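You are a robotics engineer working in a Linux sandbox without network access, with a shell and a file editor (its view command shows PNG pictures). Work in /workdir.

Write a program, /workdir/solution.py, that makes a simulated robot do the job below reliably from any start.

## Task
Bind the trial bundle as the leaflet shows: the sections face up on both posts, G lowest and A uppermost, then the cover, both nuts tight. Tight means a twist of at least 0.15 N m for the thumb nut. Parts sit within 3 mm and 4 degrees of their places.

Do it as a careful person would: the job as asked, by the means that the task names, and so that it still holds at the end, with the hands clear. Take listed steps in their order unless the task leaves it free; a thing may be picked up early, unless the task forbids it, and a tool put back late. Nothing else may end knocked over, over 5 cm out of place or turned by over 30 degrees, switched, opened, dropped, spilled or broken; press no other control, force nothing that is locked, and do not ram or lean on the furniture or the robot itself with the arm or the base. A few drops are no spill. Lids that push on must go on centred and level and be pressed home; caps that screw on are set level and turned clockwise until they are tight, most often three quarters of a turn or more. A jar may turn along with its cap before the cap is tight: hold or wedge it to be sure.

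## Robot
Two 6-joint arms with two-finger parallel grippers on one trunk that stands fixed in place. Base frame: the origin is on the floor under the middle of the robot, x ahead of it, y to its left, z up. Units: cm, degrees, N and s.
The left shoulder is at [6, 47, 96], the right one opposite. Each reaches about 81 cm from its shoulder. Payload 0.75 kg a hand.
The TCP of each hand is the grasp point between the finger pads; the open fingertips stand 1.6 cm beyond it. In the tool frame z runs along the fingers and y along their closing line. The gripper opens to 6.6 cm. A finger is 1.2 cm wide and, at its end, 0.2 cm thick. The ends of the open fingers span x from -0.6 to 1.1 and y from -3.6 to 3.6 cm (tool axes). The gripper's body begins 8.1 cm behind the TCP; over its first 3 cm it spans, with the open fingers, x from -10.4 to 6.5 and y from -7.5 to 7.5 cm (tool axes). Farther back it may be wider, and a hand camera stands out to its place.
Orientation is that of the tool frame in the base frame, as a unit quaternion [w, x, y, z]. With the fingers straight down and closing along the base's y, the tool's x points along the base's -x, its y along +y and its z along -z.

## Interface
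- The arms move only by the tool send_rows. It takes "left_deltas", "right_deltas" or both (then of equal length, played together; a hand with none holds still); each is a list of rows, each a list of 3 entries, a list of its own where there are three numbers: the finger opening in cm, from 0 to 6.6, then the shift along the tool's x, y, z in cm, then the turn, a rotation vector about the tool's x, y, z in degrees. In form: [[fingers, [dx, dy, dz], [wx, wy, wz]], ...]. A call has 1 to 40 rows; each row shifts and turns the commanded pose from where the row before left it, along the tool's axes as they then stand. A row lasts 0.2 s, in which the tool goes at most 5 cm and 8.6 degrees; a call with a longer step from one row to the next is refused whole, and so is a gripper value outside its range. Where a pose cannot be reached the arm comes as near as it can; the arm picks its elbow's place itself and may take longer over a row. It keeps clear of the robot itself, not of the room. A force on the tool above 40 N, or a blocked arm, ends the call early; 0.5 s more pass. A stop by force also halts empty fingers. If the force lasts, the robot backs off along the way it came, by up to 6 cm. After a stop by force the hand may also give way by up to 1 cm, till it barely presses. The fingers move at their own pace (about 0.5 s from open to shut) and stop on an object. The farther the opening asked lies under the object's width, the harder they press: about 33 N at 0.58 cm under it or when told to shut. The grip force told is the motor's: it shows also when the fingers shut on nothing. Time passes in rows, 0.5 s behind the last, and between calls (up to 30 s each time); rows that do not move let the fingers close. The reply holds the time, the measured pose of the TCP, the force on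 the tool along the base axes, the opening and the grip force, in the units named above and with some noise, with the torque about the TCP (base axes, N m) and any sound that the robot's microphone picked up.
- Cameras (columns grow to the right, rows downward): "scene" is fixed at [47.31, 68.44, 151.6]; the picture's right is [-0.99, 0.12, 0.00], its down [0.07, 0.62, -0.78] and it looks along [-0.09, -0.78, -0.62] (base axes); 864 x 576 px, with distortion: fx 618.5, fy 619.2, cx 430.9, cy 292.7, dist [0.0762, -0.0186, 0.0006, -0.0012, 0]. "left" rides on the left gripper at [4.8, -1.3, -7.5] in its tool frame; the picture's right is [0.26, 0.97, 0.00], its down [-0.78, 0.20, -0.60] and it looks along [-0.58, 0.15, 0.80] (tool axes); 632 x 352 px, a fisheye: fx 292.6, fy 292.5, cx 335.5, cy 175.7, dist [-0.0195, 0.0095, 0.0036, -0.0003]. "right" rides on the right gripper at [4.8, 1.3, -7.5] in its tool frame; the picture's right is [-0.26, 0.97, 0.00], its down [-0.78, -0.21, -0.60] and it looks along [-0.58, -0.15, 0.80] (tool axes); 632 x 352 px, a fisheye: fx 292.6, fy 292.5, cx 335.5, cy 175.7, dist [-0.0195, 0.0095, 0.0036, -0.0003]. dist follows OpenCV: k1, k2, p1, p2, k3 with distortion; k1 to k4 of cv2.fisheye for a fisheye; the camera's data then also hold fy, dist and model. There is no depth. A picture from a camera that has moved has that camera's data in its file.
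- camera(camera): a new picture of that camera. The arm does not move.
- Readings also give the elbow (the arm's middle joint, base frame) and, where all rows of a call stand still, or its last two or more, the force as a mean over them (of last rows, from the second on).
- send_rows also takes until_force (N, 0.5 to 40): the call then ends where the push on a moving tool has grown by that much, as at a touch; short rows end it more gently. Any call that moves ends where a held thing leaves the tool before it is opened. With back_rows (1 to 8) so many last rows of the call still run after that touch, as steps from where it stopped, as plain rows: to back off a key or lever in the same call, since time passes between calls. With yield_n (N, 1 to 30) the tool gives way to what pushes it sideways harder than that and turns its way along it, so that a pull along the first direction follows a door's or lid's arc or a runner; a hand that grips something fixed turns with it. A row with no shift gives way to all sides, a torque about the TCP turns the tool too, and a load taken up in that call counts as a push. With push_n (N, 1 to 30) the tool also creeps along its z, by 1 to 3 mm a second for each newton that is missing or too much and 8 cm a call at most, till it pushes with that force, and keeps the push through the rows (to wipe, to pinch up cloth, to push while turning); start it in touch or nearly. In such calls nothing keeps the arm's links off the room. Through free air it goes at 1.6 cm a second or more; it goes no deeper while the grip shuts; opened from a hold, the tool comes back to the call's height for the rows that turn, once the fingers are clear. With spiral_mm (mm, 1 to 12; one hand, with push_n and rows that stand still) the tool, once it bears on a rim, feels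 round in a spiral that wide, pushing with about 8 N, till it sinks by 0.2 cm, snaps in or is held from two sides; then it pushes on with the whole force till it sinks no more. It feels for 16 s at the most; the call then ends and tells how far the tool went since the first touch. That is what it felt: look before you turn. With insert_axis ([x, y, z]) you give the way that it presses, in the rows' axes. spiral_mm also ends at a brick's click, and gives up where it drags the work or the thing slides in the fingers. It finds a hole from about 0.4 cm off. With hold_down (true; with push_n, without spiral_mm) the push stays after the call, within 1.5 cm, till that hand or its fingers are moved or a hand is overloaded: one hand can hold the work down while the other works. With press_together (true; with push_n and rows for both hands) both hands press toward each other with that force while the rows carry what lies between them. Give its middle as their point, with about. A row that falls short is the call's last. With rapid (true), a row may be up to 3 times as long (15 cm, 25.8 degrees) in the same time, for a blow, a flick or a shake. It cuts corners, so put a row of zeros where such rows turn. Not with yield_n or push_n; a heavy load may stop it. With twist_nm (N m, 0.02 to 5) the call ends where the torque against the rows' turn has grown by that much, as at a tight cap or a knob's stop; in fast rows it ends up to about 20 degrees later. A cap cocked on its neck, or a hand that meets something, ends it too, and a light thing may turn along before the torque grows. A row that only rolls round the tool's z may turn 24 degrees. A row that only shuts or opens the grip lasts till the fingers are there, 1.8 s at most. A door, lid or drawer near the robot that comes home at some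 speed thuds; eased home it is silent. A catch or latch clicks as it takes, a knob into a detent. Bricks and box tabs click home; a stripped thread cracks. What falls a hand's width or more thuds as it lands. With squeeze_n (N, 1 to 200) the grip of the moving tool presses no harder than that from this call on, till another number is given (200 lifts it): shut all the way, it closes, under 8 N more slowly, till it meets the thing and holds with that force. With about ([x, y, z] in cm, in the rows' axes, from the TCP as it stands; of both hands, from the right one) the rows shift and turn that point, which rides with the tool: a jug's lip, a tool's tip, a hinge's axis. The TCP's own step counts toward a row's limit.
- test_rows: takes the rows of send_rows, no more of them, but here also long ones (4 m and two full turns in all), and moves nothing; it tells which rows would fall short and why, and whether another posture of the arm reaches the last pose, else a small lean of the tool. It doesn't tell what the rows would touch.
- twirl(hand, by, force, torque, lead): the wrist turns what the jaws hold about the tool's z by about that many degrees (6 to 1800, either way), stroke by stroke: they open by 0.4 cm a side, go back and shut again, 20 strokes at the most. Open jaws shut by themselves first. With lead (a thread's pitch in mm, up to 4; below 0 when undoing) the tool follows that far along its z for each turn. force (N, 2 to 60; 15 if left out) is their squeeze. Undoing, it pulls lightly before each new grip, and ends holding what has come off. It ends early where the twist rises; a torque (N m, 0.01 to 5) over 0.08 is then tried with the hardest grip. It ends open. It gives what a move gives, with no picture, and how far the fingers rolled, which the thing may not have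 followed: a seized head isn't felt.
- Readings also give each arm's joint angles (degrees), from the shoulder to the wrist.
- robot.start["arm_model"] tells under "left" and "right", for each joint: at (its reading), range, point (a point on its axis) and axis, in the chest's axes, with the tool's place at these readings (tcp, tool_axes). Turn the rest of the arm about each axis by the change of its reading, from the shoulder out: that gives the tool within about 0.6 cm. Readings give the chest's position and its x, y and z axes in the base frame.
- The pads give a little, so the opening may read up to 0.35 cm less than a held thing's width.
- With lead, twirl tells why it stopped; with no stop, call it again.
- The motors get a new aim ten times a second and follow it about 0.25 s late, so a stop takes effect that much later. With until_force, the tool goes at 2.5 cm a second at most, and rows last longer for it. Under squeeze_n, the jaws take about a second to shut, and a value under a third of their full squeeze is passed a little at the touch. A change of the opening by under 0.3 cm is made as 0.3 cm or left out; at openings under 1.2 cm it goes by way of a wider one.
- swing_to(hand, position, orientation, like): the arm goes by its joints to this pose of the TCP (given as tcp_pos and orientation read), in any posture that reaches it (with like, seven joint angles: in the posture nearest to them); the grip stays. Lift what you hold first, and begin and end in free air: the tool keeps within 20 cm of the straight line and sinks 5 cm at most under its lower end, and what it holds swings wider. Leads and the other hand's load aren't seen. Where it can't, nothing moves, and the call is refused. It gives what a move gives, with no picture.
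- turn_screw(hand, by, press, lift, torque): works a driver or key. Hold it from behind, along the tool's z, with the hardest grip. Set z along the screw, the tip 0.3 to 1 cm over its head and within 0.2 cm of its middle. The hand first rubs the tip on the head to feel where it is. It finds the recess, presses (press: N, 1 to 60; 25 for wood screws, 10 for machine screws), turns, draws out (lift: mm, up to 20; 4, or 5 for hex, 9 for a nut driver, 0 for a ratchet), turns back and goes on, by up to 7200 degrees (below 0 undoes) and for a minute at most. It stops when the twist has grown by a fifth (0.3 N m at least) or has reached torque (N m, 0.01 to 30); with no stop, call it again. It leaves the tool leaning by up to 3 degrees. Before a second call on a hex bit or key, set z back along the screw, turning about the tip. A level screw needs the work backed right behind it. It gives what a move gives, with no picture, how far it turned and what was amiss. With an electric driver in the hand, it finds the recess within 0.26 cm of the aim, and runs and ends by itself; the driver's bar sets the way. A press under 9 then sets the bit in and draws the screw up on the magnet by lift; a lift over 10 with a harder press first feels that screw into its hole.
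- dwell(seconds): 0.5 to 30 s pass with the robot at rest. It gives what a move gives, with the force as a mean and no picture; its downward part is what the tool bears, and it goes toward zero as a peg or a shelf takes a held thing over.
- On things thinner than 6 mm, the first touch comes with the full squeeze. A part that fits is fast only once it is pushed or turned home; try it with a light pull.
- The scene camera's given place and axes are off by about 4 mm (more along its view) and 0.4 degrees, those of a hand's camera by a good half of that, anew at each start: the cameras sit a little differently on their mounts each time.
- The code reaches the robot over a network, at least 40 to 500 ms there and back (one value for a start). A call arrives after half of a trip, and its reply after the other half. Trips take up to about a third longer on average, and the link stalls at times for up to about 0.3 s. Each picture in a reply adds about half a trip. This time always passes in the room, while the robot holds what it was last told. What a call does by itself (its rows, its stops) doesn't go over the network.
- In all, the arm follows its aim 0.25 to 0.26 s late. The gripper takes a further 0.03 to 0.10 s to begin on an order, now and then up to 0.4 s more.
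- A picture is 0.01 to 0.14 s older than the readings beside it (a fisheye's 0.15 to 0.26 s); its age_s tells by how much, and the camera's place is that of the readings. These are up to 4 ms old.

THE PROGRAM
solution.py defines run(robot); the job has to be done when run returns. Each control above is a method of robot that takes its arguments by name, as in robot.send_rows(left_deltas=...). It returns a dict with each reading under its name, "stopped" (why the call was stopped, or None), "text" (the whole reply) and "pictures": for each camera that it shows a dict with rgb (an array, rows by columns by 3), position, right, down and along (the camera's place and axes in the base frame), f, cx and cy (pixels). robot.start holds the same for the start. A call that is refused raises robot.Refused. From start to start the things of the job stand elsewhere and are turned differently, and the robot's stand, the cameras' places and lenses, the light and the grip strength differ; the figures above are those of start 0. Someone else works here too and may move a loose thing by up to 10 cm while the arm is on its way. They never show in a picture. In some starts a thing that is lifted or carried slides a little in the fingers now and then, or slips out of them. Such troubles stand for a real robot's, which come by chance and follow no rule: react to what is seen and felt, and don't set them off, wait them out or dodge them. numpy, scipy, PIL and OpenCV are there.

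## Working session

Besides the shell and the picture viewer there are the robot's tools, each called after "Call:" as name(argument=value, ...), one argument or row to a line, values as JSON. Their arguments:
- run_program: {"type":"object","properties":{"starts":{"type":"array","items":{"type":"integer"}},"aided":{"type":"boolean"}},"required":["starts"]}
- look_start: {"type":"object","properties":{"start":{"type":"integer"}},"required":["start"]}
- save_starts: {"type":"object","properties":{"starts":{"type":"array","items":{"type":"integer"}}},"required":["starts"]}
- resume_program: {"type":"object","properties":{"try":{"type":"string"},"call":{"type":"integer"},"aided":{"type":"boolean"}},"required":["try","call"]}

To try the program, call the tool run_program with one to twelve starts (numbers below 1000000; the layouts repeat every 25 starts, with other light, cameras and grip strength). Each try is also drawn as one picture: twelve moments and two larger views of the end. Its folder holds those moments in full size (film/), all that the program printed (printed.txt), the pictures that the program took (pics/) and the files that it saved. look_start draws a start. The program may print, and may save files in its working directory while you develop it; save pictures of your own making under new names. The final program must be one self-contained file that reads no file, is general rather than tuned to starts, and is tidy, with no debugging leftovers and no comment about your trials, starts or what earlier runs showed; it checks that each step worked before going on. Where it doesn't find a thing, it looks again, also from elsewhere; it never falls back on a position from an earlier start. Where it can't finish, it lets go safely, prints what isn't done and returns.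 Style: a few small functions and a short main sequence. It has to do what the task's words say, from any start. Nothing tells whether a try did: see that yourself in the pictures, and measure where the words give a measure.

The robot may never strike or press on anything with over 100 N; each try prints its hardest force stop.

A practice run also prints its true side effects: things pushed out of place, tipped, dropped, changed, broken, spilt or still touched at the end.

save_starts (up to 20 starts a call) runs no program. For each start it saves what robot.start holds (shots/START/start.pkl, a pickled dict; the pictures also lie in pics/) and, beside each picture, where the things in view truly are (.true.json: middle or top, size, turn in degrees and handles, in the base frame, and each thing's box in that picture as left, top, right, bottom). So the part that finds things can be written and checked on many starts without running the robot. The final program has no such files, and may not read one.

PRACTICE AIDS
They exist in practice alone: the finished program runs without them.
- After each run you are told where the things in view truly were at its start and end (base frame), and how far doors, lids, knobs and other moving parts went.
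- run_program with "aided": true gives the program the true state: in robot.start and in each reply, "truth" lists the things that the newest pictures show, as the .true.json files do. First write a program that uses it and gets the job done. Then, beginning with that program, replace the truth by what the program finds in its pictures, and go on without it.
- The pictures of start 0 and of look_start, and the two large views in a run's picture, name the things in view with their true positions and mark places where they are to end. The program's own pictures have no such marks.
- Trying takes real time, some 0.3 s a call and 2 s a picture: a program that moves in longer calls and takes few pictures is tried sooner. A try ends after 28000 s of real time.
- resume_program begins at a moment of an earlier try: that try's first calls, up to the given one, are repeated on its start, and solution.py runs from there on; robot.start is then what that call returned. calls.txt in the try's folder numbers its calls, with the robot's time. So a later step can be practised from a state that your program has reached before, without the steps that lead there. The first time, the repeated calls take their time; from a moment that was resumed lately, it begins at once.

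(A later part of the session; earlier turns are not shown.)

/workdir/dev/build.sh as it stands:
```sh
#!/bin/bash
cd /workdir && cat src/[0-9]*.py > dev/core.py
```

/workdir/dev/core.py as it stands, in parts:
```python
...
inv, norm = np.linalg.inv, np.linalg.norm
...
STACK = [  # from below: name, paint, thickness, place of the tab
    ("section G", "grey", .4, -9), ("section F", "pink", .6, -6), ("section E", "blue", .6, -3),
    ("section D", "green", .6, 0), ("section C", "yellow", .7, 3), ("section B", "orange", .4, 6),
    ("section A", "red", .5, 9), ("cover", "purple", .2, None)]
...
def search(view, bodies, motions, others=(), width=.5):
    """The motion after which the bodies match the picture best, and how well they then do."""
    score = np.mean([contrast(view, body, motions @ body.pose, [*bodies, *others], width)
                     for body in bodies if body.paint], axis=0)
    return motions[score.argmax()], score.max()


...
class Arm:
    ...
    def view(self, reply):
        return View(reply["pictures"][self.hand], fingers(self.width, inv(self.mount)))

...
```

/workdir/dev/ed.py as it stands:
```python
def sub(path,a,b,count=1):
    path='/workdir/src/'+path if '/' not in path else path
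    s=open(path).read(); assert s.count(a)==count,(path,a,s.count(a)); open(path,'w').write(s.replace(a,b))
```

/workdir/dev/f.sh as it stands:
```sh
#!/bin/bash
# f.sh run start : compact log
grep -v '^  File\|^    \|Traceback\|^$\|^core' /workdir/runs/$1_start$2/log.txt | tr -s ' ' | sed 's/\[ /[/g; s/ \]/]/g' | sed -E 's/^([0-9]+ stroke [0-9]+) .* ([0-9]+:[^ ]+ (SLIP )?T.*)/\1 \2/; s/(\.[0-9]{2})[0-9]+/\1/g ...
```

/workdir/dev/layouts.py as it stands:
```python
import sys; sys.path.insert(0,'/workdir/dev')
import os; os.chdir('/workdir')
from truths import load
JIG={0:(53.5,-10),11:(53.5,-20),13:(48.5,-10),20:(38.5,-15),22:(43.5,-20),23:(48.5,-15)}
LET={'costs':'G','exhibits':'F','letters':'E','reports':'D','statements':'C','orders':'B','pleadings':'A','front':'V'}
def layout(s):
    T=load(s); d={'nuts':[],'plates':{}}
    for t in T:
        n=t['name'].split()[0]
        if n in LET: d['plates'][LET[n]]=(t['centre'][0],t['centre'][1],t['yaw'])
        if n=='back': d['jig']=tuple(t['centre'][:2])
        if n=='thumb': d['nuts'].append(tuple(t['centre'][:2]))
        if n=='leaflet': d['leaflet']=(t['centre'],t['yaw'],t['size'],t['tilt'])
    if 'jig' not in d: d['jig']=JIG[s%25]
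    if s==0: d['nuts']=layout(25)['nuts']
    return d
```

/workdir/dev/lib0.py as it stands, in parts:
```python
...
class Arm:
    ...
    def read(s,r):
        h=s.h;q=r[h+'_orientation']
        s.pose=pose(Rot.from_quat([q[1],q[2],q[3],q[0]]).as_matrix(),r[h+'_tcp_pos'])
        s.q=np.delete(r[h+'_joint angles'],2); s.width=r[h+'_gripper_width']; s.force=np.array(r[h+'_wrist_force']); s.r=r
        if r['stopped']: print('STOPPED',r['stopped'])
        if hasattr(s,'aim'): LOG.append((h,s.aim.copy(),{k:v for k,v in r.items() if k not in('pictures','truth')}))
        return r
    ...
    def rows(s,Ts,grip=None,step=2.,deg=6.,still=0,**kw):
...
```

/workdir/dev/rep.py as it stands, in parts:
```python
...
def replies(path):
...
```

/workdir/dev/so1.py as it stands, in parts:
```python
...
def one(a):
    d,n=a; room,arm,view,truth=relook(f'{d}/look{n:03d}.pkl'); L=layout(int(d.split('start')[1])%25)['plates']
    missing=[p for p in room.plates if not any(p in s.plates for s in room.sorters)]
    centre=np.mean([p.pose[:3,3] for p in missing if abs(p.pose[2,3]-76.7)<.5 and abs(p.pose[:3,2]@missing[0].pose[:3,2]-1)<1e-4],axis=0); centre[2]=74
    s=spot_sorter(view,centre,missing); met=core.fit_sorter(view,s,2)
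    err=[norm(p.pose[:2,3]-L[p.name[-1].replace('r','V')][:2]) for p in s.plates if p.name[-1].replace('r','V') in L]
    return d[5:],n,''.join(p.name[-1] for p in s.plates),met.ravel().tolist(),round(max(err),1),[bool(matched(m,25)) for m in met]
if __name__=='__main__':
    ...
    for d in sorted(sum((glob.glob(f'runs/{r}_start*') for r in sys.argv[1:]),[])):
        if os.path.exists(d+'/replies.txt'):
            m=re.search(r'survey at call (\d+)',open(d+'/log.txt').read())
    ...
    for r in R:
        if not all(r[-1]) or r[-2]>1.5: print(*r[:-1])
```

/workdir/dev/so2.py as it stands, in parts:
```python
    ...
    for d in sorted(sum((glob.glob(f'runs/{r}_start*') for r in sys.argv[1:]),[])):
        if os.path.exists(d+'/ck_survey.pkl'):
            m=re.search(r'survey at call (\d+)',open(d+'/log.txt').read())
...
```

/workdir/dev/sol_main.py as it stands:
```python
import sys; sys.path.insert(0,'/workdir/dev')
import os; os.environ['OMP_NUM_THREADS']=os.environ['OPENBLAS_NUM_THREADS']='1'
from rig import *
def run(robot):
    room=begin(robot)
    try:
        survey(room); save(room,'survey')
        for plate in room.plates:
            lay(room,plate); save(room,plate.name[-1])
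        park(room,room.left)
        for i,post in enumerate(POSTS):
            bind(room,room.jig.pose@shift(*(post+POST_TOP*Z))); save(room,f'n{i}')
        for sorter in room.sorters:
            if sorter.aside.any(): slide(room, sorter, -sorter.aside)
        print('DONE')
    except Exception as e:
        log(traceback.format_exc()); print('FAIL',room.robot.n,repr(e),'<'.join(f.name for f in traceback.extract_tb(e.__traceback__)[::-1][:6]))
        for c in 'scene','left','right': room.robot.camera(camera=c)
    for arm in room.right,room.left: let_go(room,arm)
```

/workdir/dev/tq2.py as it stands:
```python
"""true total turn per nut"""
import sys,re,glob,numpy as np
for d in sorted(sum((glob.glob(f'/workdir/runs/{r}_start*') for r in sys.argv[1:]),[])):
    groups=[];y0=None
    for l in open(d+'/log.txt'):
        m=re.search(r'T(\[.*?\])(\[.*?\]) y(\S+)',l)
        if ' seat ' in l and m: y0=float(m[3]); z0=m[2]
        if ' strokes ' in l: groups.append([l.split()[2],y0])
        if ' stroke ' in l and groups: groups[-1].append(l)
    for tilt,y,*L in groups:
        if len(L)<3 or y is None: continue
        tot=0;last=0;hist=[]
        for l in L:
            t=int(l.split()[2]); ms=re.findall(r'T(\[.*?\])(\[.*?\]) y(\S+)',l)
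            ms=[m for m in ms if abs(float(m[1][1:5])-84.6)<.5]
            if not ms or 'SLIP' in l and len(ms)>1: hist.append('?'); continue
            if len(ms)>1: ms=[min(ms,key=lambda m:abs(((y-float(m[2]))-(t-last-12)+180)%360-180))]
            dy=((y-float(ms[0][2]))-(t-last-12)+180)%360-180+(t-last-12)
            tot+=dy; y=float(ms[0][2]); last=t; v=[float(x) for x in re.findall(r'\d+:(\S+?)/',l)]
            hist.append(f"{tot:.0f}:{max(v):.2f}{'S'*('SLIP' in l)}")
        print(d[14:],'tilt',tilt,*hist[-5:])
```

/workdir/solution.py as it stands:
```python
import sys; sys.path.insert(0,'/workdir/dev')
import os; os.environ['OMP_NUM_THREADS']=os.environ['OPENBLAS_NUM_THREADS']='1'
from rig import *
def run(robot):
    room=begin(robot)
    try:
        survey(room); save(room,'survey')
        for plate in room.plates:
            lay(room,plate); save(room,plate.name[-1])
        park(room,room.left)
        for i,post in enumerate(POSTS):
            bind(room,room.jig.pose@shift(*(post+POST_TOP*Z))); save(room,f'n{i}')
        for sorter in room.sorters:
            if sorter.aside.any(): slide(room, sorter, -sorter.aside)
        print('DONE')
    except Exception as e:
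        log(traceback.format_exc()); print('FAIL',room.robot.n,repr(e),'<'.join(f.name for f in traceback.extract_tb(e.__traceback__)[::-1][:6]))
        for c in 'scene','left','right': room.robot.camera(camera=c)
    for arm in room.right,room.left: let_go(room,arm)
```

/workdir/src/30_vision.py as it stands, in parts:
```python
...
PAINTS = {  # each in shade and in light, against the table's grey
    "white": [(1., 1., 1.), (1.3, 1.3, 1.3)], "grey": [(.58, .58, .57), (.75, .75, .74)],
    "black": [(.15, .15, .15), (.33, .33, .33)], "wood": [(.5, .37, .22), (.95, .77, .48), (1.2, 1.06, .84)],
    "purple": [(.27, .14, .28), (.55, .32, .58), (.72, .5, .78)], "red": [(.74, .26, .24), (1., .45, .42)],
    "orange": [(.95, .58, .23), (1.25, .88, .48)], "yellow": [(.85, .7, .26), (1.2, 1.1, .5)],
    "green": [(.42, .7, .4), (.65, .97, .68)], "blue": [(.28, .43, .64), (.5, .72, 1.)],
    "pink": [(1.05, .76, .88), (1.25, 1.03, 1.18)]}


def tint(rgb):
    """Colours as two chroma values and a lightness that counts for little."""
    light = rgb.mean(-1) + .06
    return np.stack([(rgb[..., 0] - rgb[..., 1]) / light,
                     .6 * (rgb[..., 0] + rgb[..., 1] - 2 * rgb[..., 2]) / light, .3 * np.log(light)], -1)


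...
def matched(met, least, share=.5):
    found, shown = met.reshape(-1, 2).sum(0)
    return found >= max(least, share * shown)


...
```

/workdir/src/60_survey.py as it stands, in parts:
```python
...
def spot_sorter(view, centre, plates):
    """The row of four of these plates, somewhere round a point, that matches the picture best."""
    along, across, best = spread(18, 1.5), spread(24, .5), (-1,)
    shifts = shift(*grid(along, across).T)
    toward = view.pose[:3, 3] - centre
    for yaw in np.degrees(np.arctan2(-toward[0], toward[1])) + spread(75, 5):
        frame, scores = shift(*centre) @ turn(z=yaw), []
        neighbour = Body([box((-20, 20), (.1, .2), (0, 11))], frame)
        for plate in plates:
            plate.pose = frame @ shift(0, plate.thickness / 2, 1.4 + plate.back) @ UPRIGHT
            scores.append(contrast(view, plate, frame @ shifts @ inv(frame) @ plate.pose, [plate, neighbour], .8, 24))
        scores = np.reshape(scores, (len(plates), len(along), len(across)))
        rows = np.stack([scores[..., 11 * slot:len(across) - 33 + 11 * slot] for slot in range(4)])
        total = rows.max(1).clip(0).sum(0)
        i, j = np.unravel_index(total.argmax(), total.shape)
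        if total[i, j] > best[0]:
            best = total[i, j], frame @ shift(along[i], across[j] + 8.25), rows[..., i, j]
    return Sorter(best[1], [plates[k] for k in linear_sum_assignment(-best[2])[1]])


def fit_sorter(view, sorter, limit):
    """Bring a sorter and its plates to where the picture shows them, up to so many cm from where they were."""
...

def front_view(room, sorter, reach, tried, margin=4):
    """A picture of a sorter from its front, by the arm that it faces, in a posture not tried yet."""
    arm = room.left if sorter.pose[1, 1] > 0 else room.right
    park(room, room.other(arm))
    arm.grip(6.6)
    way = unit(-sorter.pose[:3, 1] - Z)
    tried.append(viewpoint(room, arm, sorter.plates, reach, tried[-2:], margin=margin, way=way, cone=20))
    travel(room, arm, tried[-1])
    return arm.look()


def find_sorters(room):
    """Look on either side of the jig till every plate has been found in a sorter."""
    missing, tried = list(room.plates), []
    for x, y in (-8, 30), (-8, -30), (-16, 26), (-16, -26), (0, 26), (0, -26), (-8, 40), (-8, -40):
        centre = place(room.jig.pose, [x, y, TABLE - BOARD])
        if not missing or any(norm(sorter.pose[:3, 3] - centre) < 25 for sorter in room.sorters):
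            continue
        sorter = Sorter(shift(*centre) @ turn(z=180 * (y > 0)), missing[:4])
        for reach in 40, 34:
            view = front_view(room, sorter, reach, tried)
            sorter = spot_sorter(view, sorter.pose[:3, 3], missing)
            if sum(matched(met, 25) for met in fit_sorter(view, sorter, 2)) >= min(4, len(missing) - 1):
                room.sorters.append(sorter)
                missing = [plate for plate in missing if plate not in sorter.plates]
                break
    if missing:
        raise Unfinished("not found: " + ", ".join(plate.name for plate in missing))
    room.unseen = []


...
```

```bash
cd /workdir && python3 - <<'E'
import sys; sys.path.insert(0,'dev')
from ed import sub
sub('30_vision.py','''    "white": [(1., 1., 1.), (1.3, 1.3, 1.3)], "grey": [(.58, .58, .57), (.75, .75, .74)],
    "black": [(.15, .15, .15), (.33, .33, .33)], "wood": [(.5, .37, .22), (.95, .77, .48), (1.2, 1.06, .84)],
    "purple": [(.27, .14, .28), (.55, .32, .58), (.72, .5, .78)], "red": [(.74, .26, .24), (1., .45, .42)],
    "orange": [(.95, .58, .23), (1.25, .88, .48)], "yellow": [(.85, .7, .26), (1.2, 1.1, .5)],
    "green": [(.42, .7, .4), (.65, .97, .68)], "blue": [(.28, .43, .64), (.5, .72, 1.)],
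    "pink": [(1.05, .76, .88), (1.25, 1.03, 1.18)]}''','''    "white": [(1., 1., 1.), (1.3, 1.3, 1.3)],
    "grey": [(.48, .46, .45), (.58, .58, .57), (.75, .75, .74)],
    "black": [(.15, .15, .15), (.33, .33, .33)],
    "wood": [(.5, .37, .22), (.95, .77, .48), (1.2, 1.06, .84)],
    "purple": [(.27, .14, .28), (.55, .32, .58), (.72, .5, .78)],
    "red": [(.7, .24, .22), (1., .45, .42)],
    "orange": [(.95, .58, .23), (1.08, .75, .35), (1.25, .88, .48)],
    "yellow": [(.7, .54, .22), (.85, .7, .26), (1.2, 1.1, .5)],
    "green": [(.42, .7, .4), (.65, .97, .68)],
    "blue": [(.28, .43, .64), (.5, .72, 1.)],
    "pink": [(1.05, .76, .88), (1.25, 1.03, 1.18)]}''')
sub('60_survey.py','''    """The row of four of these plates, somewhere round a point, that matches the picture best."""''','''    """The row of four of these plates, somewhere round a point, that matches the picture best. If only three
    show, the fourth is taken to be the nearest, seen edge on."""''')
sub('60_survey.py',"total = rows.max(1).clip(0).sum(0)","total = rows.max(1).clip(.15).sum(0) + .005 * across[:-33]")
sub('60_survey.py','''            if sum(matched(met, 25) for met in fit_sorter(view, sorter, 2)) >= min(4, len(missing) - 1):''','''            if shows_all(view, sorter):''')
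sub('60_survey.py','''def front_view(''','''def shows_all(view, sorter):
    """Fit a sorter to a picture; tell whether that shows each of its plates in its slot and in its own paint."""
    def paint(shade):
        return min(STACK, key=lambda entry: norm(tint(np.array(PAINTS[entry[1]])) - tint(np.array(shade)), axis=1).min())[1]

    mets = fit_sorter(view, sorter, 2)
    return matched(mets, 100, .6) and all(matched(met, 20, .28) and paint(view.paints[plate.paint][-1]) == plate.paint
                                          for met, plate in zip(mets, sorter.plates))


def front_view(''')
sub('/workdir/dev/so1.py',"s=spot_sorter(view,centre,missing); met=core.fit_sorter(view,s,2)","s=spot_sorter(view,centre+[*np.random.default_rng(n).normal(0,1,2),0],missing); p0=view.pose; ok=shows_all(view,s); view.pose=p0; met=core.fit_sorter(view,s,1)")
sub('/workdir/dev/so1.py',"round(max(err),1),[bool(matched(m,25)) for m in met]","ok,round(max(err),1),[ok]")
sub('/workdir/dev/so1.py',"r[-2]>1.5","r[-2]>2.5")
sub('/workdir/dev/so1.py',"if os.path.exists(d+'/replies.txt')","if os.path.exists(d+'/ck_survey.pkl')")
E
dev/build.sh; time python3 dev/so1.py 038 040 041 047 048 049
```

```text
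171
038_start13 29 rEAG [3, 160, 131, 169, 187, 191, 208, 212] False 83.1
038_start9 36 rDBF [27, 129, 94, 115, 94, 125, 212, 213] False 1.7
038_start9 43 DBFr [116, 117, 123, 130, 140, 140, 20, 196] False 22.0
038_start9 50 rDBF [27, 129, 98, 115, 94, 127, 213, 213] False 1.6
040_start15 29 EAGC [193, 199, 178, 184, 171, 178, 0, 0] False 0.5
040_start15 33 rEAG [3, 141, 141, 177, 199, 200, 205, 213] False 79.5
041_start40 29 EAGC [193, 199, 184, 188, 172, 181, 8, 8] False 0.4
041_start54 30 EAGC [199, 203, 207, 211, 175, 182, 0, 0] False 0.9
041_start54 41 EAGC [199, 206, 201, 207, 117, 139, 0, 0] False 0.8
041_start59 37 rDBF [25, 128, 89, 113, 95, 125, 213, 213] False 1.0
041_start59 40 rDBF [30, 130, 108, 117, 113, 115, 181, 181] False 0.8
041_start59 44 rDBF [30, 130, 114, 116, 124, 130, 202, 202] False 0.5
041_start59 48 FBDr [0, 71, 0, 75, 1, 73, 33, 150] False 37.9
047_start115 34 EAGF [193, 198, 182, 187, 174, 180, 61, 62] False 42.3
048_start304 30 EAGC [192, 201, 208, 211, 195, 202, 0, 0] False 0.8
048_start304 34 EAGC [176, 177, 206, 206, 195, 199, 0, 0] False 0.8
049_start504 30 EAGC [193, 201, 209, 212, 197, 205, 0, 0] False 0.8
049_start504 34 EAGC [174, 177, 206, 206, 198, 207, 8, 8] False 0.9
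049_start515 29 EAGC [193, 198, 178, 181, 171, 177, 18, 18] False 1.0
real	2m39.984s
user	5m6.701s
sys	0m8.302s
```

```bash
cd /workdir && python3 - <<'E'
import sys; sys.path.insert(0,'dev')
from ed import sub
sub('60_survey.py',"all(matched(met, 20, .28) and paint(view.paints[plate.paint][-1]) == plate.paint\n                                          for met, plate in zip(mets, sorter.plates))","all(found > 17 and paint(view.paints[plate.paint][-1]) == plate.paint\n                                          for found, plate in zip(mets[:, 0], sorter.plates))")
E
dev/build.sh; cp dev/sol_main.py solution.py; rm -rf runs/0[0-2]*/pics
```

```text
(no output)
```

Call:
run_program(
  starts=[525,526,529,534,536,538,540,544,535,527,537,545],
  aided=true,
)

```text
start 525: the program ran to its end; ended at 2127 s after 1108 calls; force stops 0; side effects: none; picture: runs/050_start525/film.png
truly, at the start (base frame, cm): costs section middle [42.5, 14.3, 83.5], turned -165.0 degrees; exhibits section middle [57.6, -33.9, 83.5], turned -24.0 degrees; letters section middle [39.7, 24.9, 83.5], turned -165.0 degrees; reports section middle [53.2, -43.9, 83.5], turned -24.0 degrees; statements section middle [43.9, 9.0, 83.5], turned -165.0 degrees; orders section middle [55.4, -38.9, 83.5], turned -24.0 degrees; pleadings section middle [41.1, 19.6, 83.5], turned -165.0 degrees; front cover middle [50.9, -48.9, 83.1], turned -24.0 degrees; thumb nut middle [58.0, -24.9, 74.6], turned -169.0 degrees; thumb nut middle [38.1, -22.7, 74.6], turned 101.0 degrees; paper sorter middle [41.8, 16.9, 76.5], turned -75.0 degrees; paper sorter middle [54.3, -41.4, 76.5], turned -114.0 degrees; back board middle [53.5, -10.0, 82.7], turned -90.0 degrees
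truly, at the end (base frame, cm): costs section middle [53.0, -9.9, 80.4], turned -90.0 degrees; exhibits section middle [52.9, -9.8, 80.9], turned -90.0 degrees; letters section middle [52.9, -9.9, 81.5], turned -90.0 degrees; reports section middle [52.9, -9.9, 82.2], turned -90.0 degrees; statements section middle [52.9, -9.9, 82.8], turned -90.0 degrees; orders section middle [53.0, -9.8, 83.4], turned -90.0 degrees; pleadings section middle [52.9, -9.9, 83.8], turned -90.0 degrees; front cover middle [53.6, -9.8, 84.2], turned -90.0 degrees; thumb nut middle [59.8, -13.9, 84.9], turned 13.0 degrees; thumb nut middle [59.8, -5.9, 84.9], turned 25.0 degrees
DONE

start 526: the program ran to its end; ended at 1829 s after 965 calls; force stops 0; side effects: none; picture: runs/050_start526/film.png
truly, at the start (base frame, cm): costs section middle [40.8, 3.5, 83.5], turned -153.0 degrees; exhibits section middle [44.3, -49.8, 83.5], turned -18.0 degrees; letters section middle [35.9, 13.3, 83.5], turned -153.0 degrees; reports section middle [40.9, -60.2, 83.5], turned -18.0 degrees; statements section middle [43.3, -1.4, 83.5], turned -153.0 degrees; orders section middle [42.6, -55.0, 83.5], turned -18.0 degrees; pleadings section middle [38.4, 8.4, 83.5], turned -153.0 degrees; front cover middle [39.2, -65.5, 83.1], turned -18.0 degrees; thumb nut middle [38.7, -16.4, 74.6], turned -33.0 degrees; thumb nut middle [37.8, -30.5, 74.6], turned -178.0 degrees; back board middle [48.5, -25.0, 82.7], turned -90.0 degrees; paper sorter middle [39.6, 5.9, 76.5], turned -63.0 degrees
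truly, at the end (base frame, cm): costs section middle [47.8, -24.9, 80.5], turned -89.0 degrees; exhibits section middle [47.8, -25.0, 81.0], turned -89.0 degrees; letters section middle [47.8, -24.9, 81.5], turned -90.0 degrees; reports section middle [47.8, -24.9, 82.2], turned -90.0 degrees; statements section middle [47.8, -25.0, 82.8], turned -89.0 degrees; orders section middle [47.8, -24.9, 83.4], turned -89.0 degrees; pleadings section middle [47.8, -24.9, 83.8], turned -89.0 degrees; front cover middle [48.6, -24.9, 84.2], turned -89.0 degrees; thumb nut middle [54.7, -28.9, 84.9], turned -78.0 degrees; thumb nut middle [54.7, -20.9, 84.9], turned 137.0 degrees
DONE

start 529: the program ran to its end; ended at 1607 s after 876 calls; force stops 0; side effects: none; picture: runs/050_start529/film.png
truly, at the start (base frame, cm): costs section middle [44.4, 4.7, 83.5], turned -145.0 degrees; exhibits section middle [52.2, -45.3, 83.5], turned -35.0 degrees; letters section middle [38.1, 13.7, 83.5], turned -145.0 degrees; reports section middle [45.9, -54.3, 83.5], turned -35.0 degrees; statements section middle [47.6, 0.2, 83.5], turned -145.0 degrees; orders section middle [49.1, -49.8, 83.5], turned -35.0 degrees; pleadings section middle [41.3, 9.2, 83.5], turned -145.0 degrees; front cover middle [42.7, -58.8, 83.1], turned -35.0 degrees; thumb nut middle [31.6, -11.5, 74.6], turned -71.0 degrees; thumb nut middle [29.5, -24.7, 74.6], turned 165.0 degrees; paper sorter middle [47.5, -52.0, 76.5], turned -125.0 degrees; paper sorter middle [42.8, 7.0, 76.5], turned -55.0 degrees
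truly, at the end (base frame, cm): costs section middle [42.7, -20.0, 80.5], turned -90.0 degrees; exhibits section middle [42.7, -20.0, 81.0], turned -90.0 degrees; letters section middle [42.7, -20.0, 81.6], turned -89.0 degrees; reports section middle [42.8, -19.9, 82.2], turned -90.0 degrees; statements section middle [42.7, -20.0, 82.8], turned -90.0 degrees; orders section middle [42.7, -19.9, 83.4], turned -90.0 degrees; pleadings section middle [42.7, -19.9, 83.8], turned -90.0 degrees; front cover middle [43.5, -19.9, 84.2], turned -90.0 degrees; thumb nut middle [49.6, -23.9, 84.9], turned -112.0 degrees; thumb nut middle [49.6, -15.9, 84.9], turned -126.0 degrees
  STOP 697 send_rows stopped in row 4 (right hand): the held thing left the tool; the comma
  STOP 868 send_rows stopped in row 3 (right hand): the held thing left the tool; the comma
DONE

start 534: the program ran to its end; ended at 2023 s after 1022 calls; force stops 0; side effects: none; picture: runs/050_start534/film.png
truly, at the start (base frame, cm): costs section middle [47.9, 8.9, 83.5], turned -179.0 degrees; exhibits section middle [40.8, -41.9, 83.5], turned -7.0 degrees; letters section middle [47.8, 19.9, 83.5], turned -179.0 degrees; reports section middle [39.5, -52.8, 83.5], turned -7.0 degrees; statements section middle [48.0, 3.4, 83.5], turned -179.0 degrees; orders section middle [40.2, -47.4, 83.5], turned -7.0 degrees; pleadings section middle [47.8, 14.4, 83.5], turned -179.0 degrees; front cover middle [38.9, -58.3, 83.1], turned -7.0 degrees; thumb nut middle [57.7, -2.6, 74.6], turned 10.0 degrees; thumb nut middle [34.7, -23.2, 74.6], turned 83.0 degrees; back board middle [53.5, -20.0, 82.7], turned -90.0 degrees; paper sorter middle [47.9, 11.7, 76.5], turned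 -89.0 degrees
truly, at the end (base frame, cm): costs section middle [52.7, -20.0, 80.4], turned -90.0 degrees; exhibits section middle [52.7, -20.0, 80.9], turned -90.0 degrees; letters section middle [52.7, -20.0, 81.5], turned -90.0 degrees; reports section middle [52.7, -20.0, 82.2], turned -90.0 degrees; statements section middle [52.7, -19.9, 82.8], turned -90.0 degrees; orders section middle [52.7, -19.9, 83.4], turned -90.0 degrees; pleadings section middle [52.7, -19.9, 83.8], turned -90.0 degrees; front cover middle [53.4, -19.8, 84.2], turned -91.0 degrees; thumb nut middle [59.6, -15.9, 84.9], turned 28.0 degrees; thumb nut middle [59.6, -23.9, 84.9], turned -156.0 degrees
DONE

start 536: the program ran to its end; ended at 1694 s after 1030 calls; force stops 0; side effects: none; picture: runs/050_start536/film.png
truly, at the start (base frame, cm): costs section middle [41.9, 3.9, 83.5], turned -178.0 degrees; exhibits section middle [58.3, -42.7, 83.5], turned 19.0 degrees; letters section middle [41.5, 14.9, 83.5], turned -178.0 degrees; reports section middle [61.8, -53.2, 83.5], turned 19.0 degrees; statements section middle [42.2, -1.6, 83.5], turned -178.0 degrees; orders section middle [60.0, -48.0, 83.5], turned 19.0 degrees; pleadings section middle [41.7, 9.4, 83.5], turned -178.0 degrees; front cover middle [63.5, -58.4, 83.1], turned 19.0 degrees; thumb nut middle [43.2, -14.7, 74.6], turned -59.0 degrees; thumb nut middle [43.7, -7.2, 74.6], turned 62.0 degrees; paper sorter middle [41.8, 6.6, 76.5], turned -88.0 degrees; back board middle [53.5, -20.0, 82.7], turned -90.0 degrees
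truly, at the end (base frame, cm): costs section middle [52.8, -19.9, 80.5], turned -90.0 degrees; exhibits section middle [52.8, -19.8, 80.9], turned -90.0 degrees; letters section middle [52.8, -19.8, 81.5], turned -90.0 degrees; reports section middle [52.8, -19.8, 82.2], turned -90.0 degrees; statements section middle [52.8, -19.8, 82.8], turned -90.0 degrees; orders section middle [52.8, -19.7, 83.4], turned -91.0 degrees; pleadings section middle [52.8, -19.9, 83.8], turned -91.0 degrees; front cover middle [53.5, -19.7, 84.2], turned -91.0 degrees; thumb nut middle [59.7, -24.0, 84.9], turned -146.0 degrees; thumb nut middle [59.7, -16.0, 84.9], turned -124.0 degrees
DONE

start 538: the program ran to its end; ended at 1622 s after 910 calls; force stops 0; side effects: none; picture: runs/050_start538/film.png
truly, at the start (base frame, cm): costs section middle [39.6, 18.2, 83.5], turned 154.0 degrees; exhibits section middle [52.2, -34.0, 83.5], turned 6.0 degrees; letters section middle [44.4, 28.1, 83.5], turned 154.0 degrees; reports section middle [53.3, -45.0, 83.5], turned 6.0 degrees; statements section middle [37.2, 13.2, 83.5], turned 154.0 degrees; orders section middle [52.8, -39.5, 83.5], turned 6.0 degrees; pleadings section middle [42.0, 23.1, 83.5], turned 154.0 degrees; front cover middle [53.9, -50.4, 83.1], turned 6.0 degrees; thumb nut middle [33.4, -7.8, 74.6], turned -97.0 degrees; thumb nut middle [36.0, -22.8, 74.6], turned -71.0 degrees; back board middle [48.5, -10.0, 82.7], turned -90.0 degrees; paper sorter middle [40.8, 20.6, 76.5], turned -116.0 degrees; leaflet middle [69.3, -2.7, 87.3], turned -93.0 degrees
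truly, at the end (base frame, cm): costs section middle [47.9, -9.9, 80.4], turned -90.0 degrees; exhibits section middle [47.8, -9.8, 80.9], turned -91.0 degrees; letters section middle [47.8, -9.8, 81.5], turned -91.0 degrees; reports section middle [47.8, -9.8, 82.2], turned -90.0 degrees; statements section middle [47.8, -9.9, 82.8], turned -90.0 degrees; orders section middle [47.8, -9.8, 83.4], turned -91.0 degrees; pleadings section middle [47.8, -10.0, 83.8], turned -90.0 degrees; front cover middle [48.5, -9.7, 84.2], turned -91.0 degrees; thumb nut middle [54.7, -13.9, 84.9], turned -163.0 degrees; thumb nut middle [54.7, -5.9, 84.9], turned -174.0 degrees
DONE

start 540: the program ran to its end; ended at 528 s after 304 calls; force stops 0; side effects: none; picture: runs/050_start540/film.png
truly, at the start (base frame, cm): costs section middle [47.6, 12.5, 83.5], turned -152.0 degrees; exhibits section middle [44.9, -35.5, 83.5], turned -5.0 degrees; letters section middle [42.4, 22.2, 83.5], turned -152.0 degrees; reports section middle [44.0, -46.4, 83.5], turned -5.0 degrees; statements section middle [50.2, 7.6, 83.5], turned -152.0 degrees; orders section middle [44.4, -40.9, 83.5], turned -5.0 degrees; pleadings section middle [45.0, 17.3, 83.5], turned -152.0 degrees; front cover middle [43.5, -51.9, 83.1], turned -5.0 degrees; thumb nut middle [29.0, -18.4, 74.6], turned -76.0 degrees; thumb nut middle [33.4, -2.5, 74.6], turned -19.0 degrees; back board middle [43.5, -15.0, 82.7], turned -90.0 degrees; paper sorter middle [46.3, 14.9, 76.5], turned -62.0 degrees; paper sorter middle [44.2, -43.7, 76.5], turned -95.0 degrees; leaflet middle [72.6, -14.3, 87.3], turned -94.0 degrees
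truly, at the end (base frame, cm): costs section middle [42.8, -15.2, 80.5], turned -90.0 degrees; exhibits section middle [42.8, -15.1, 81.0], turned -89.0 degrees; letters section middle [42.9, -15.2, 81.6], turned -90.0 degrees; reports section middle [42.8, -15.1, 82.2], turned -90.0 degrees; statements section middle [49.2, 7.1, 83.5], turned -152.0 degrees; orders section middle [44.4, -40.9, 83.5], turned -5.0 degrees; pleadings section middle [45.0, 17.3, 83.5], turned -152.0 degrees; front cover middle [43.5, -51.9, 83.1], turned -5.0 degrees; thumb nut middle [29.0, -18.4, 74.6], turned -76.0 degrees; thumb nut middle [33.4, -2.5, 74.6], turned -19.0 degrees
  STOP 291 send_rows stopped in row 5 (left hand): the held thing left the tool; the comman
FAIL 293 Unfinished('no arm can bring section C to the posts') plan_pick<take_out<lay<run

start 544: the program ran to its end; ended at 1648 s after 972 calls; force stops 0; side effects: none; picture: runs/050_start544/film.png
truly, at the start (base frame, cm): costs section middle [41.1, 7.3, 83.5], turned -176.0 degrees; exhibits section middle [42.4, -41.2, 83.5], turned 4.0 degrees; letters section middle [40.3, 18.3, 83.5], turned -176.0 degrees; reports section middle [43.2, -52.2, 83.5], turned 4.0 degrees; statements section middle [41.5, 1.9, 83.5], turned -176.0 degrees; orders section middle [42.8, -46.7, 83.5], turned 4.0 degrees; pleadings section middle [40.7, 12.8, 83.5], turned -176.0 degrees; front cover middle [43.5, -57.7, 83.1], turned 4.0 degrees; thumb nut middle [40.9, -5.0, 74.6], turned -129.0 degrees; thumb nut middle [61.0, -36.4, 74.6], turned 0.0 degrees; paper sorter middle [40.9, 10.1, 76.5], turned -86.0 degrees; back board middle [53.5, -20.0, 82.7], turned -90.0 degrees
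truly, at the end (base frame, cm): costs section middle [52.7, -19.8, 80.5], turned -91.0 degrees; exhibits section middle [52.7, -19.9, 80.9], turned -90.0 degrees; letters section middle [52.7, -19.9, 81.5], turned -90.0 degrees; reports section middle [52.7, -19.9, 82.2], turned -90.0 degrees; statements section middle [52.7, -19.9, 82.8], turned -90.0 degrees; orders section middle [52.7, -19.8, 83.4], turned -90.0 degrees; pleadings section middle [52.7, -19.8, 83.8], turned -90.0 degrees; front cover middle [53.4, -19.7, 84.2], turned -91.0 degrees; thumb nut middle [59.6, -23.9, 84.9], turned -143.0 degrees; thumb nut middle [59.7, -15.9, 84.9], turned -177.0 degrees
DONE

start 535: the program ran to its end; ended at 1487 s after 817 calls; force stops 0; side effects: none; picture: runs/050_start535/film.png
truly, at the start (base frame, cm): costs section middle [48.8, 8.8, 83.5], turned 175.0 degrees; exhibits section middle [47.8, -44.9, 83.5], turned -31.0 degrees; letters section middle [49.8, 19.7, 83.5], turned 175.0 degrees; reports section middle [42.1, -54.3, 83.5], turned -31.0 degrees; statements section middle [48.3, 3.3, 83.5], turned 175.0 degrees; orders section middle [45.0, -49.6, 83.5], turned -31.0 degrees; pleadings section middle [49.3, 14.2, 83.5], turned 175.0 degrees; front cover middle [39.2, -59.0, 83.1], turned -31.0 degrees; thumb nut middle [30.7, -10.4, 74.6], turned -147.0 degrees; thumb nut middle [50.6, -36.4, 74.6], turned 178.0 degrees; back board middle [43.5, -20.0, 82.7], turned -90.0 degrees; paper sorter middle [49.1, 11.5, 76.5], turned -95.0 degrees
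truly, at the end (base frame, cm): costs section middle [42.8, -20.0, 80.5], turned -90.0 degrees; exhibits section middle [42.8, -20.1, 81.0], turned -90.0 degrees; letters section middle [42.8, -20.0, 81.5], turned -90.0 degrees; reports section middle [42.8, -20.1, 82.2], turned -90.0 degrees; statements section middle [42.8, -20.1, 82.8], turned -90.0 degrees; orders section middle [42.7, -20.0, 83.4], turned -90.0 degrees; pleadings section middle [42.7, -20.0, 83.8], turned -90.0 degrees; front cover middle [43.5, -20.1, 84.2], turned -90.0 degrees; thumb nut middle [49.7, -24.1, 84.9], turned -157.0 degrees; thumb nut middle [49.7, -16.1, 84.9], turned 31.0 degrees
DONE

start 527: the program ran to its end; ended at 1568 s after 926 calls; force stops 0; side effects: none; picture: runs/050_start527/film.png
truly, at the start (base frame, cm): costs section middle [45.7, 8.5, 83.5], turned -164.0 degrees; exhibits section middle [41.9, -36.2, 83.5], turned -11.0 degrees; letters section middle [42.6, 19.1, 83.5], turned -164.0 degrees; reports section middle [39.7, -47.0, 83.5], turned -11.0 degrees; statements section middle [47.2, 3.2, 83.5], turned -164.0 degrees; orders section middle [40.8, -41.6, 83.5], turned -11.0 degrees; pleadings section middle [44.2, 13.8, 83.5], turned -164.0 degrees; front cover middle [38.6, -52.4, 83.1], turned -11.0 degrees; thumb nut middle [40.4, -6.1, 74.6], turned -70.0 degrees; thumb nut middle [40.5, -21.3, 74.6], turned -74.0 degrees; back board middle [53.5, -20.0, 82.7], turned -90.0 degrees; paper sorter middle [44.9, 11.2, 76.5], turned -74.0 degrees
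truly, at the end (base frame, cm): costs section middle [52.9, -20.0, 80.5], turned -89.0 degrees; exhibits section middle [52.9, -20.0, 80.9], turned -90.0 degrees; letters section middle [52.9, -19.9, 81.5], turned -90.0 degrees; reports section middle [52.9, -19.9, 82.2], turned -90.0 degrees; statements section middle [52.9, -19.9, 82.8], turned -90.0 degrees; orders section middle [52.9, -19.9, 83.4], turned -90.0 degrees; pleadings section middle [52.9, -19.9, 83.8], turned -90.0 degrees; front cover middle [53.6, -20.0, 84.2], turned -90.0 degrees; thumb nut middle [59.8, -23.9, 84.9], turned -78.0 degrees; thumb nut middle [59.8, -15.9, 84.9], turned 168.0 degrees
DONE

start 537: the program ran to its end; ended at 1699 s after 892 calls; force stops 0; side effects: none; picture: runs/050_start537/film.png
truly, at the start (base frame, cm): costs section middle [43.0, 12.0, 83.5], turned -180.0 degrees; exhibits section middle [35.1, -39.5, 83.5], turned 25.0 degrees; letters section middle [43.0, 23.0, 83.5], turned -180.0 degrees; reports section middle [39.7, -49.5, 83.5], turned 25.0 degrees; statements section middle [43.1, 6.5, 83.5], turned -180.0 degrees; orders section middle [37.4, -44.5, 83.5], turned 25.0 degrees; pleadings section middle [43.0, 17.5, 83.5], turned -180.0 degrees; front cover middle [42.1, -54.5, 83.1], turned 25.0 degrees; thumb nut middle [26.7, -26.8, 74.6], turned 46.0 degrees; thumb nut middle [18.3, -4.2, 74.6], turned -104.0 degrees; back board middle [38.5, -15.0, 82.7], turned -90.0 degrees; paper sorter middle [43.0, 14.8, 76.5], turned -90.0 degrees; leaflet middle [69.0, -15.8, 87.3], turned -85.0 degrees; paper sorter middle [38.6, -47.0, 76.5], turned -65.0 degrees
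truly, at the end (base frame, cm): costs section middle [37.7, -15.0, 80.5], turned -90.0 degrees; exhibits section middle [37.7, -15.0, 81.0], turned -90.0 degrees; letters section middle [37.7, -15.0, 81.5], turned -90.0 degrees; reports section middle [37.7, -15.0, 82.2], turned -90.0 degrees; statements section middle [37.7, -15.0, 82.8], turned -90.0 degrees; orders section middle [37.8, -14.8, 83.4], turned -90.0 degrees; pleadings section middle [37.7, -14.8, 83.8], turned -90.0 degrees; front cover middle [38.5, -15.0, 84.2], turned -90.0 degrees; thumb nut middle [44.6, -10.9, 84.9], turned -27.0 degrees; thumb nut middle [44.6, -18.9, 84.9], turned 24.0 degrees
DONE

start 545: the program ran to its end; ended at 1823 s after 1045 calls; force stops 0; side effects: none; picture: runs/050_start545/film.png
truly, at the start (base frame, cm): costs section middle [37.3, 13.5, 83.5], turned -176.0 degrees; exhibits section middle [42.6, -38.9, 83.5], turned 21.0 degrees; letters section middle [36.6, 24.4, 83.5], turned -176.0 degrees; reports section middle [46.5, -49.2, 83.5], turned 21.0 degrees; statements section middle [37.6, 8.0, 83.5], turned -176.0 degrees; orders section middle [44.5, -44.1, 83.5], turned 21.0 degrees; pleadings section middle [36.9, 18.9, 83.5], turned -176.0 degrees; front cover middle [48.4, -54.4, 83.1], turned 21.0 degrees; thumb nut middle [23.7, -11.1, 74.6], turned 84.0 degrees; thumb nut middle [37.7, -31.5, 74.6], turned -2.0 degrees; paper sorter middle [37.1, 16.2, 76.5], turned -86.0 degrees; paper sorter middle [45.5, -46.7, 76.5], turned -69.0 degrees; back board middle [38.5, -15.0, 82.7], turned -90.0 degrees
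truly, at the end (base frame, cm): costs section middle [37.8, -14.9, 80.5], turned -91.0 degrees; exhibits section middle [37.8, -15.0, 81.0], turned -90.0 degrees; letters section middle [37.8, -14.9, 81.5], turned -91.0 degrees; reports section middle [37.8, -14.9, 82.2], turned -91.0 degrees; statements section middle [37.9, -14.9, 82.8], turned -90.0 degrees; orders section middle [37.9, -14.9, 83.4], turned -91.0 degrees; pleadings section middle [37.8, -14.9, 83.8], turned -91.0 degrees; front cover middle [38.5, -14.9, 84.2], turned -91.0 degrees; thumb nut middle [44.7, -19.0, 84.9], turned 17.0 degrees; thumb nut middle [44.7, -11.0, 84.9], turned -175.0 degrees
DONE
```

```bash
cd /workdir; dev/f.sh 050 540 | tail -6; python3 dev/tq2.py 049 050; cat > dev/lg1.py <<'E'
import re,glob,sys,numpy as np,collections
S=collections.defaultdict(list)
for d in sorted(sum((glob.glob(f'/workdir/runs/{r}_start*') for r in sys.argv[1:]),[])):
    Q=[(int(l.split()[0]),np.array(l[l.index('[')+1:-2].split(),float)) for l in open(d+'/quiet.txt') if ' settle ' in l]
    nr=re.search(r'== r at call (\d+)',open(d+'/log.txt').read()); nr=int(nr[1]) if nr else 1e9
    G=[]
    for n,m in Q:
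        if G and n-G[-1][-1][0]==2: G[-1].append((n,m))
        else: G.append([(n,m)])
    for g in G: S['nut' if g[0][0]>nr else 'plate'].append((len(g),np.linalg.norm(g[0][1]),np.linalg.norm(g[-1][1])))
for k,v in S.items(): print(k,len(v),np.mean(v,0).round(2),np.percentile(v,[90,99,100],axis=0).round(2).tolist())
E
for r in 048 049 050; do python3 dev/lg1.py $r; done
```

```text
268 holes [-0.03 0.08 -1.64 -0.04 0.08 -1.69] true [-0.07 0.12 -1.56] yaw 1 tilt 8
274 lies [258 268] [-0. -0.02 -0. 0.06 -0.12 -0.28] true [-0.1 0. -3.5] yaw 0 tilt 0
== D at call 274 cpu 29
281 hover section C left [95 95 89 89] [0.35 -0.08 -0.09 -0.03 0.69 -0.]
289 closed [-0.07 0.03 -0.06]
 STOP 291 send_rows stopped in row 5 (left hand): the held thing left the tool; the commanded pose is now the measured one [('cost
049_start500 tilt -36 2034:0.06 2148:0.07 2256:0.21 2303:0.39 2308:0.30S
049_start500 tilt -40 2177:-0.07 2249:0.14 2291:0.30 2334:0.41 2345:0.33S
049_start501 tilt 0 1460:0.02 1748:0.12 2043:0.06 2216:0.33 2230:0.32
049_start501 tilt 0 1441:0.04 1736:0.06 2026:0.06 2279:0.40 2279:0.38
049_start503 tilt 0 1470:0.05 1762:0.02 2057:0.07 2241:0.32 2257:0.37
049_start503 tilt -32 2039:-0.02 2173:0.13 2266:0.39 2307:0.35S 2310:0.37
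049_start508 tilt 0 1467:0.04 1757:0.03 2052:0.09 2229:0.29S 2235:0.27S
049_start508 tilt -32 1906:-0.02 2042:0.02 2177:0.00 2254:0.20S 2279:0.17S
049_start511 tilt -16 2059:0.13 2193:0.22 2300:0.42 2358:0.23S 2360:0.27S
049_start511 tilt -32 2029:0.02 2149:-0.01 2264:0.13 2332:0.42 2335:0.46
049_start515 tilt 0 1474:-0.03 1768:0.01 2058:0.09 2239:0.31 2251:0.35
049_start515 tilt 0 1468:0.02 1760:0.01 2054:0.08 2271:0.34 2284:0.31
049_start516 tilt 0 1488:0.03 1783:0.04 2073:0.09 2195:0.30 2218:0.30S
049_start516 tilt 0 1770:0.04 2060:0.06 2354:0.08 2574:0.25S 2576:0.29S
049_start519 tilt -16 1884:-0.01 2039:0.06 2197:0.19 2237:0.36 2279:0.34
049_start521 tilt 0 1466:0.06 1758:0.03 2053:0.07 2207:0.32 2219:0.32
049_start521 tilt 0 1463:0.01 1751:0.19 2045:0.09 2280:0.30 2293:0.32
049_start524 tilt 0 1479:-0.02 1773:0.03 2063:0.06 2214:0.30 2228:0.31
049_start524 tilt 0 1480:0.06 1774:0.01 2064:0.08 2264:0.27S 2275:0.28S
050_start525 tilt -40 2035:0.10 2149:0.17 2255:0.34 2283:0.35S 2289:0.40
050_start525 tilt -44 2328:0.27 2330:0.25 2334:0.33 2335:0.24S 2336:0.24S
050_start526 tilt 0 1459:0.01 1750:0.01 2044:0.07 2216:0.31 2230:0.35
050_start526 tilt 0 1756:0.05 2051:0.05 2341:0.09 2568:0.30 2571:0.23S
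050_start527 tilt -12 1846:0.02 2012:0.03 2152:0.18 2245:0.32S 2246:0.24S
050_start527 tilt -36 1999:-0.02 2134:0.11 2266:0.26 2315:0.30S ?
050_start529 tilt 0 1462:0.06 1754:-0.00 2048:0.09 2232:0.35 2234:0.25S
050_start529 tilt 0 1464:0.04 1752:0.00 2047:0.07 2246:0.34 ?
050_start534 tilt -24 1852:0.01 2015:0.17 2155:0.14 2277:0.35 2278:0.46
050_start534 tilt -32 2055:0.01 2173:0.14 2275:0.26 2316:0.32S 2319:0.36
050_start535 tilt 0 1476:0.07 1771:0.02 2061:0.10 2210:0.31 2224:0.32
050_start535 tilt 0 1447:0.23 1743:0.03 2037:0.10 2271:0.36 2271:0.31
050_start536 tilt -16 1926:0.09 2061:0.11 2193:0.24 2255:0.39 2269:0.36
050_start536 tilt -32 2030:-0.00 2159:0.02 2279:0.11 2368:0.32S 2369:0.30S
050_start537 tilt 0 1474:0.16 1767:0.15 1960:0.34 2227:0.31 2240:0.32
050_start537 tilt 0 1441:0.18 1737:0.14 2024:0.12 2252:0.34 2255:0.27S
050_start538 tilt -24 1933:0.07 2092:0.07 2228:0.26 2284:0.39 2285:0.35
050_start538 tilt -36 2038:0.14 2148:0.01 2260:0.27 2299:0.28S 2309:0.41
050_start544 tilt -16 1839:0.03 1992:0.04 2152:0.22 2267:0.32S 2267:0.21S
050_start544 tilt -28 2036:0.08 2159:0.10 2261:0.25 2296:0.26S 2298:0.23S
050_start545 tilt 0 1473:0.18 1766:0.29 2057:0.25 2225:0.31 2241:0.33
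050_start545 tilt 0 1464:0.22 1755:0.05 2050:0.08 2252:0.31 2266:0.37
plate 290 [2.33 0.32 0.14] [[4.0, 0.62, 0.22], [4.0, 1.16, 0.31], [4.0, 3.27, 3.27]]
nut 357 [1.36 0.24 0.15] [[2.0, 0.48, 0.25], [4.0, 1.51, 0.39], [4.0, 1.71, 0.76]]
plate 235 [1.91 0.26 0.13] [[4.0, 0.43, 0.26], [4.0, 0.6, 0.33], [4.0, 0.96, 0.38]]
nut 310 [1.34 0.24 0.19] [[2.0, 0.41, 0.3], [4.0, 1.49, 0.6], [4.0, 5.08, 4.9]]
plate 300 [2.03 0.22 0.14] [[4.0, 0.38, 0.23], [4.0, 0.62, 0.35], [4.0, 0.68, 0.45]]
nut 401 [1.28 0.21 0.15] [[2.0, 0.36, 0.27], [4.0, 1.45, 0.37], [4.0, 1.77, 1.47]]
```

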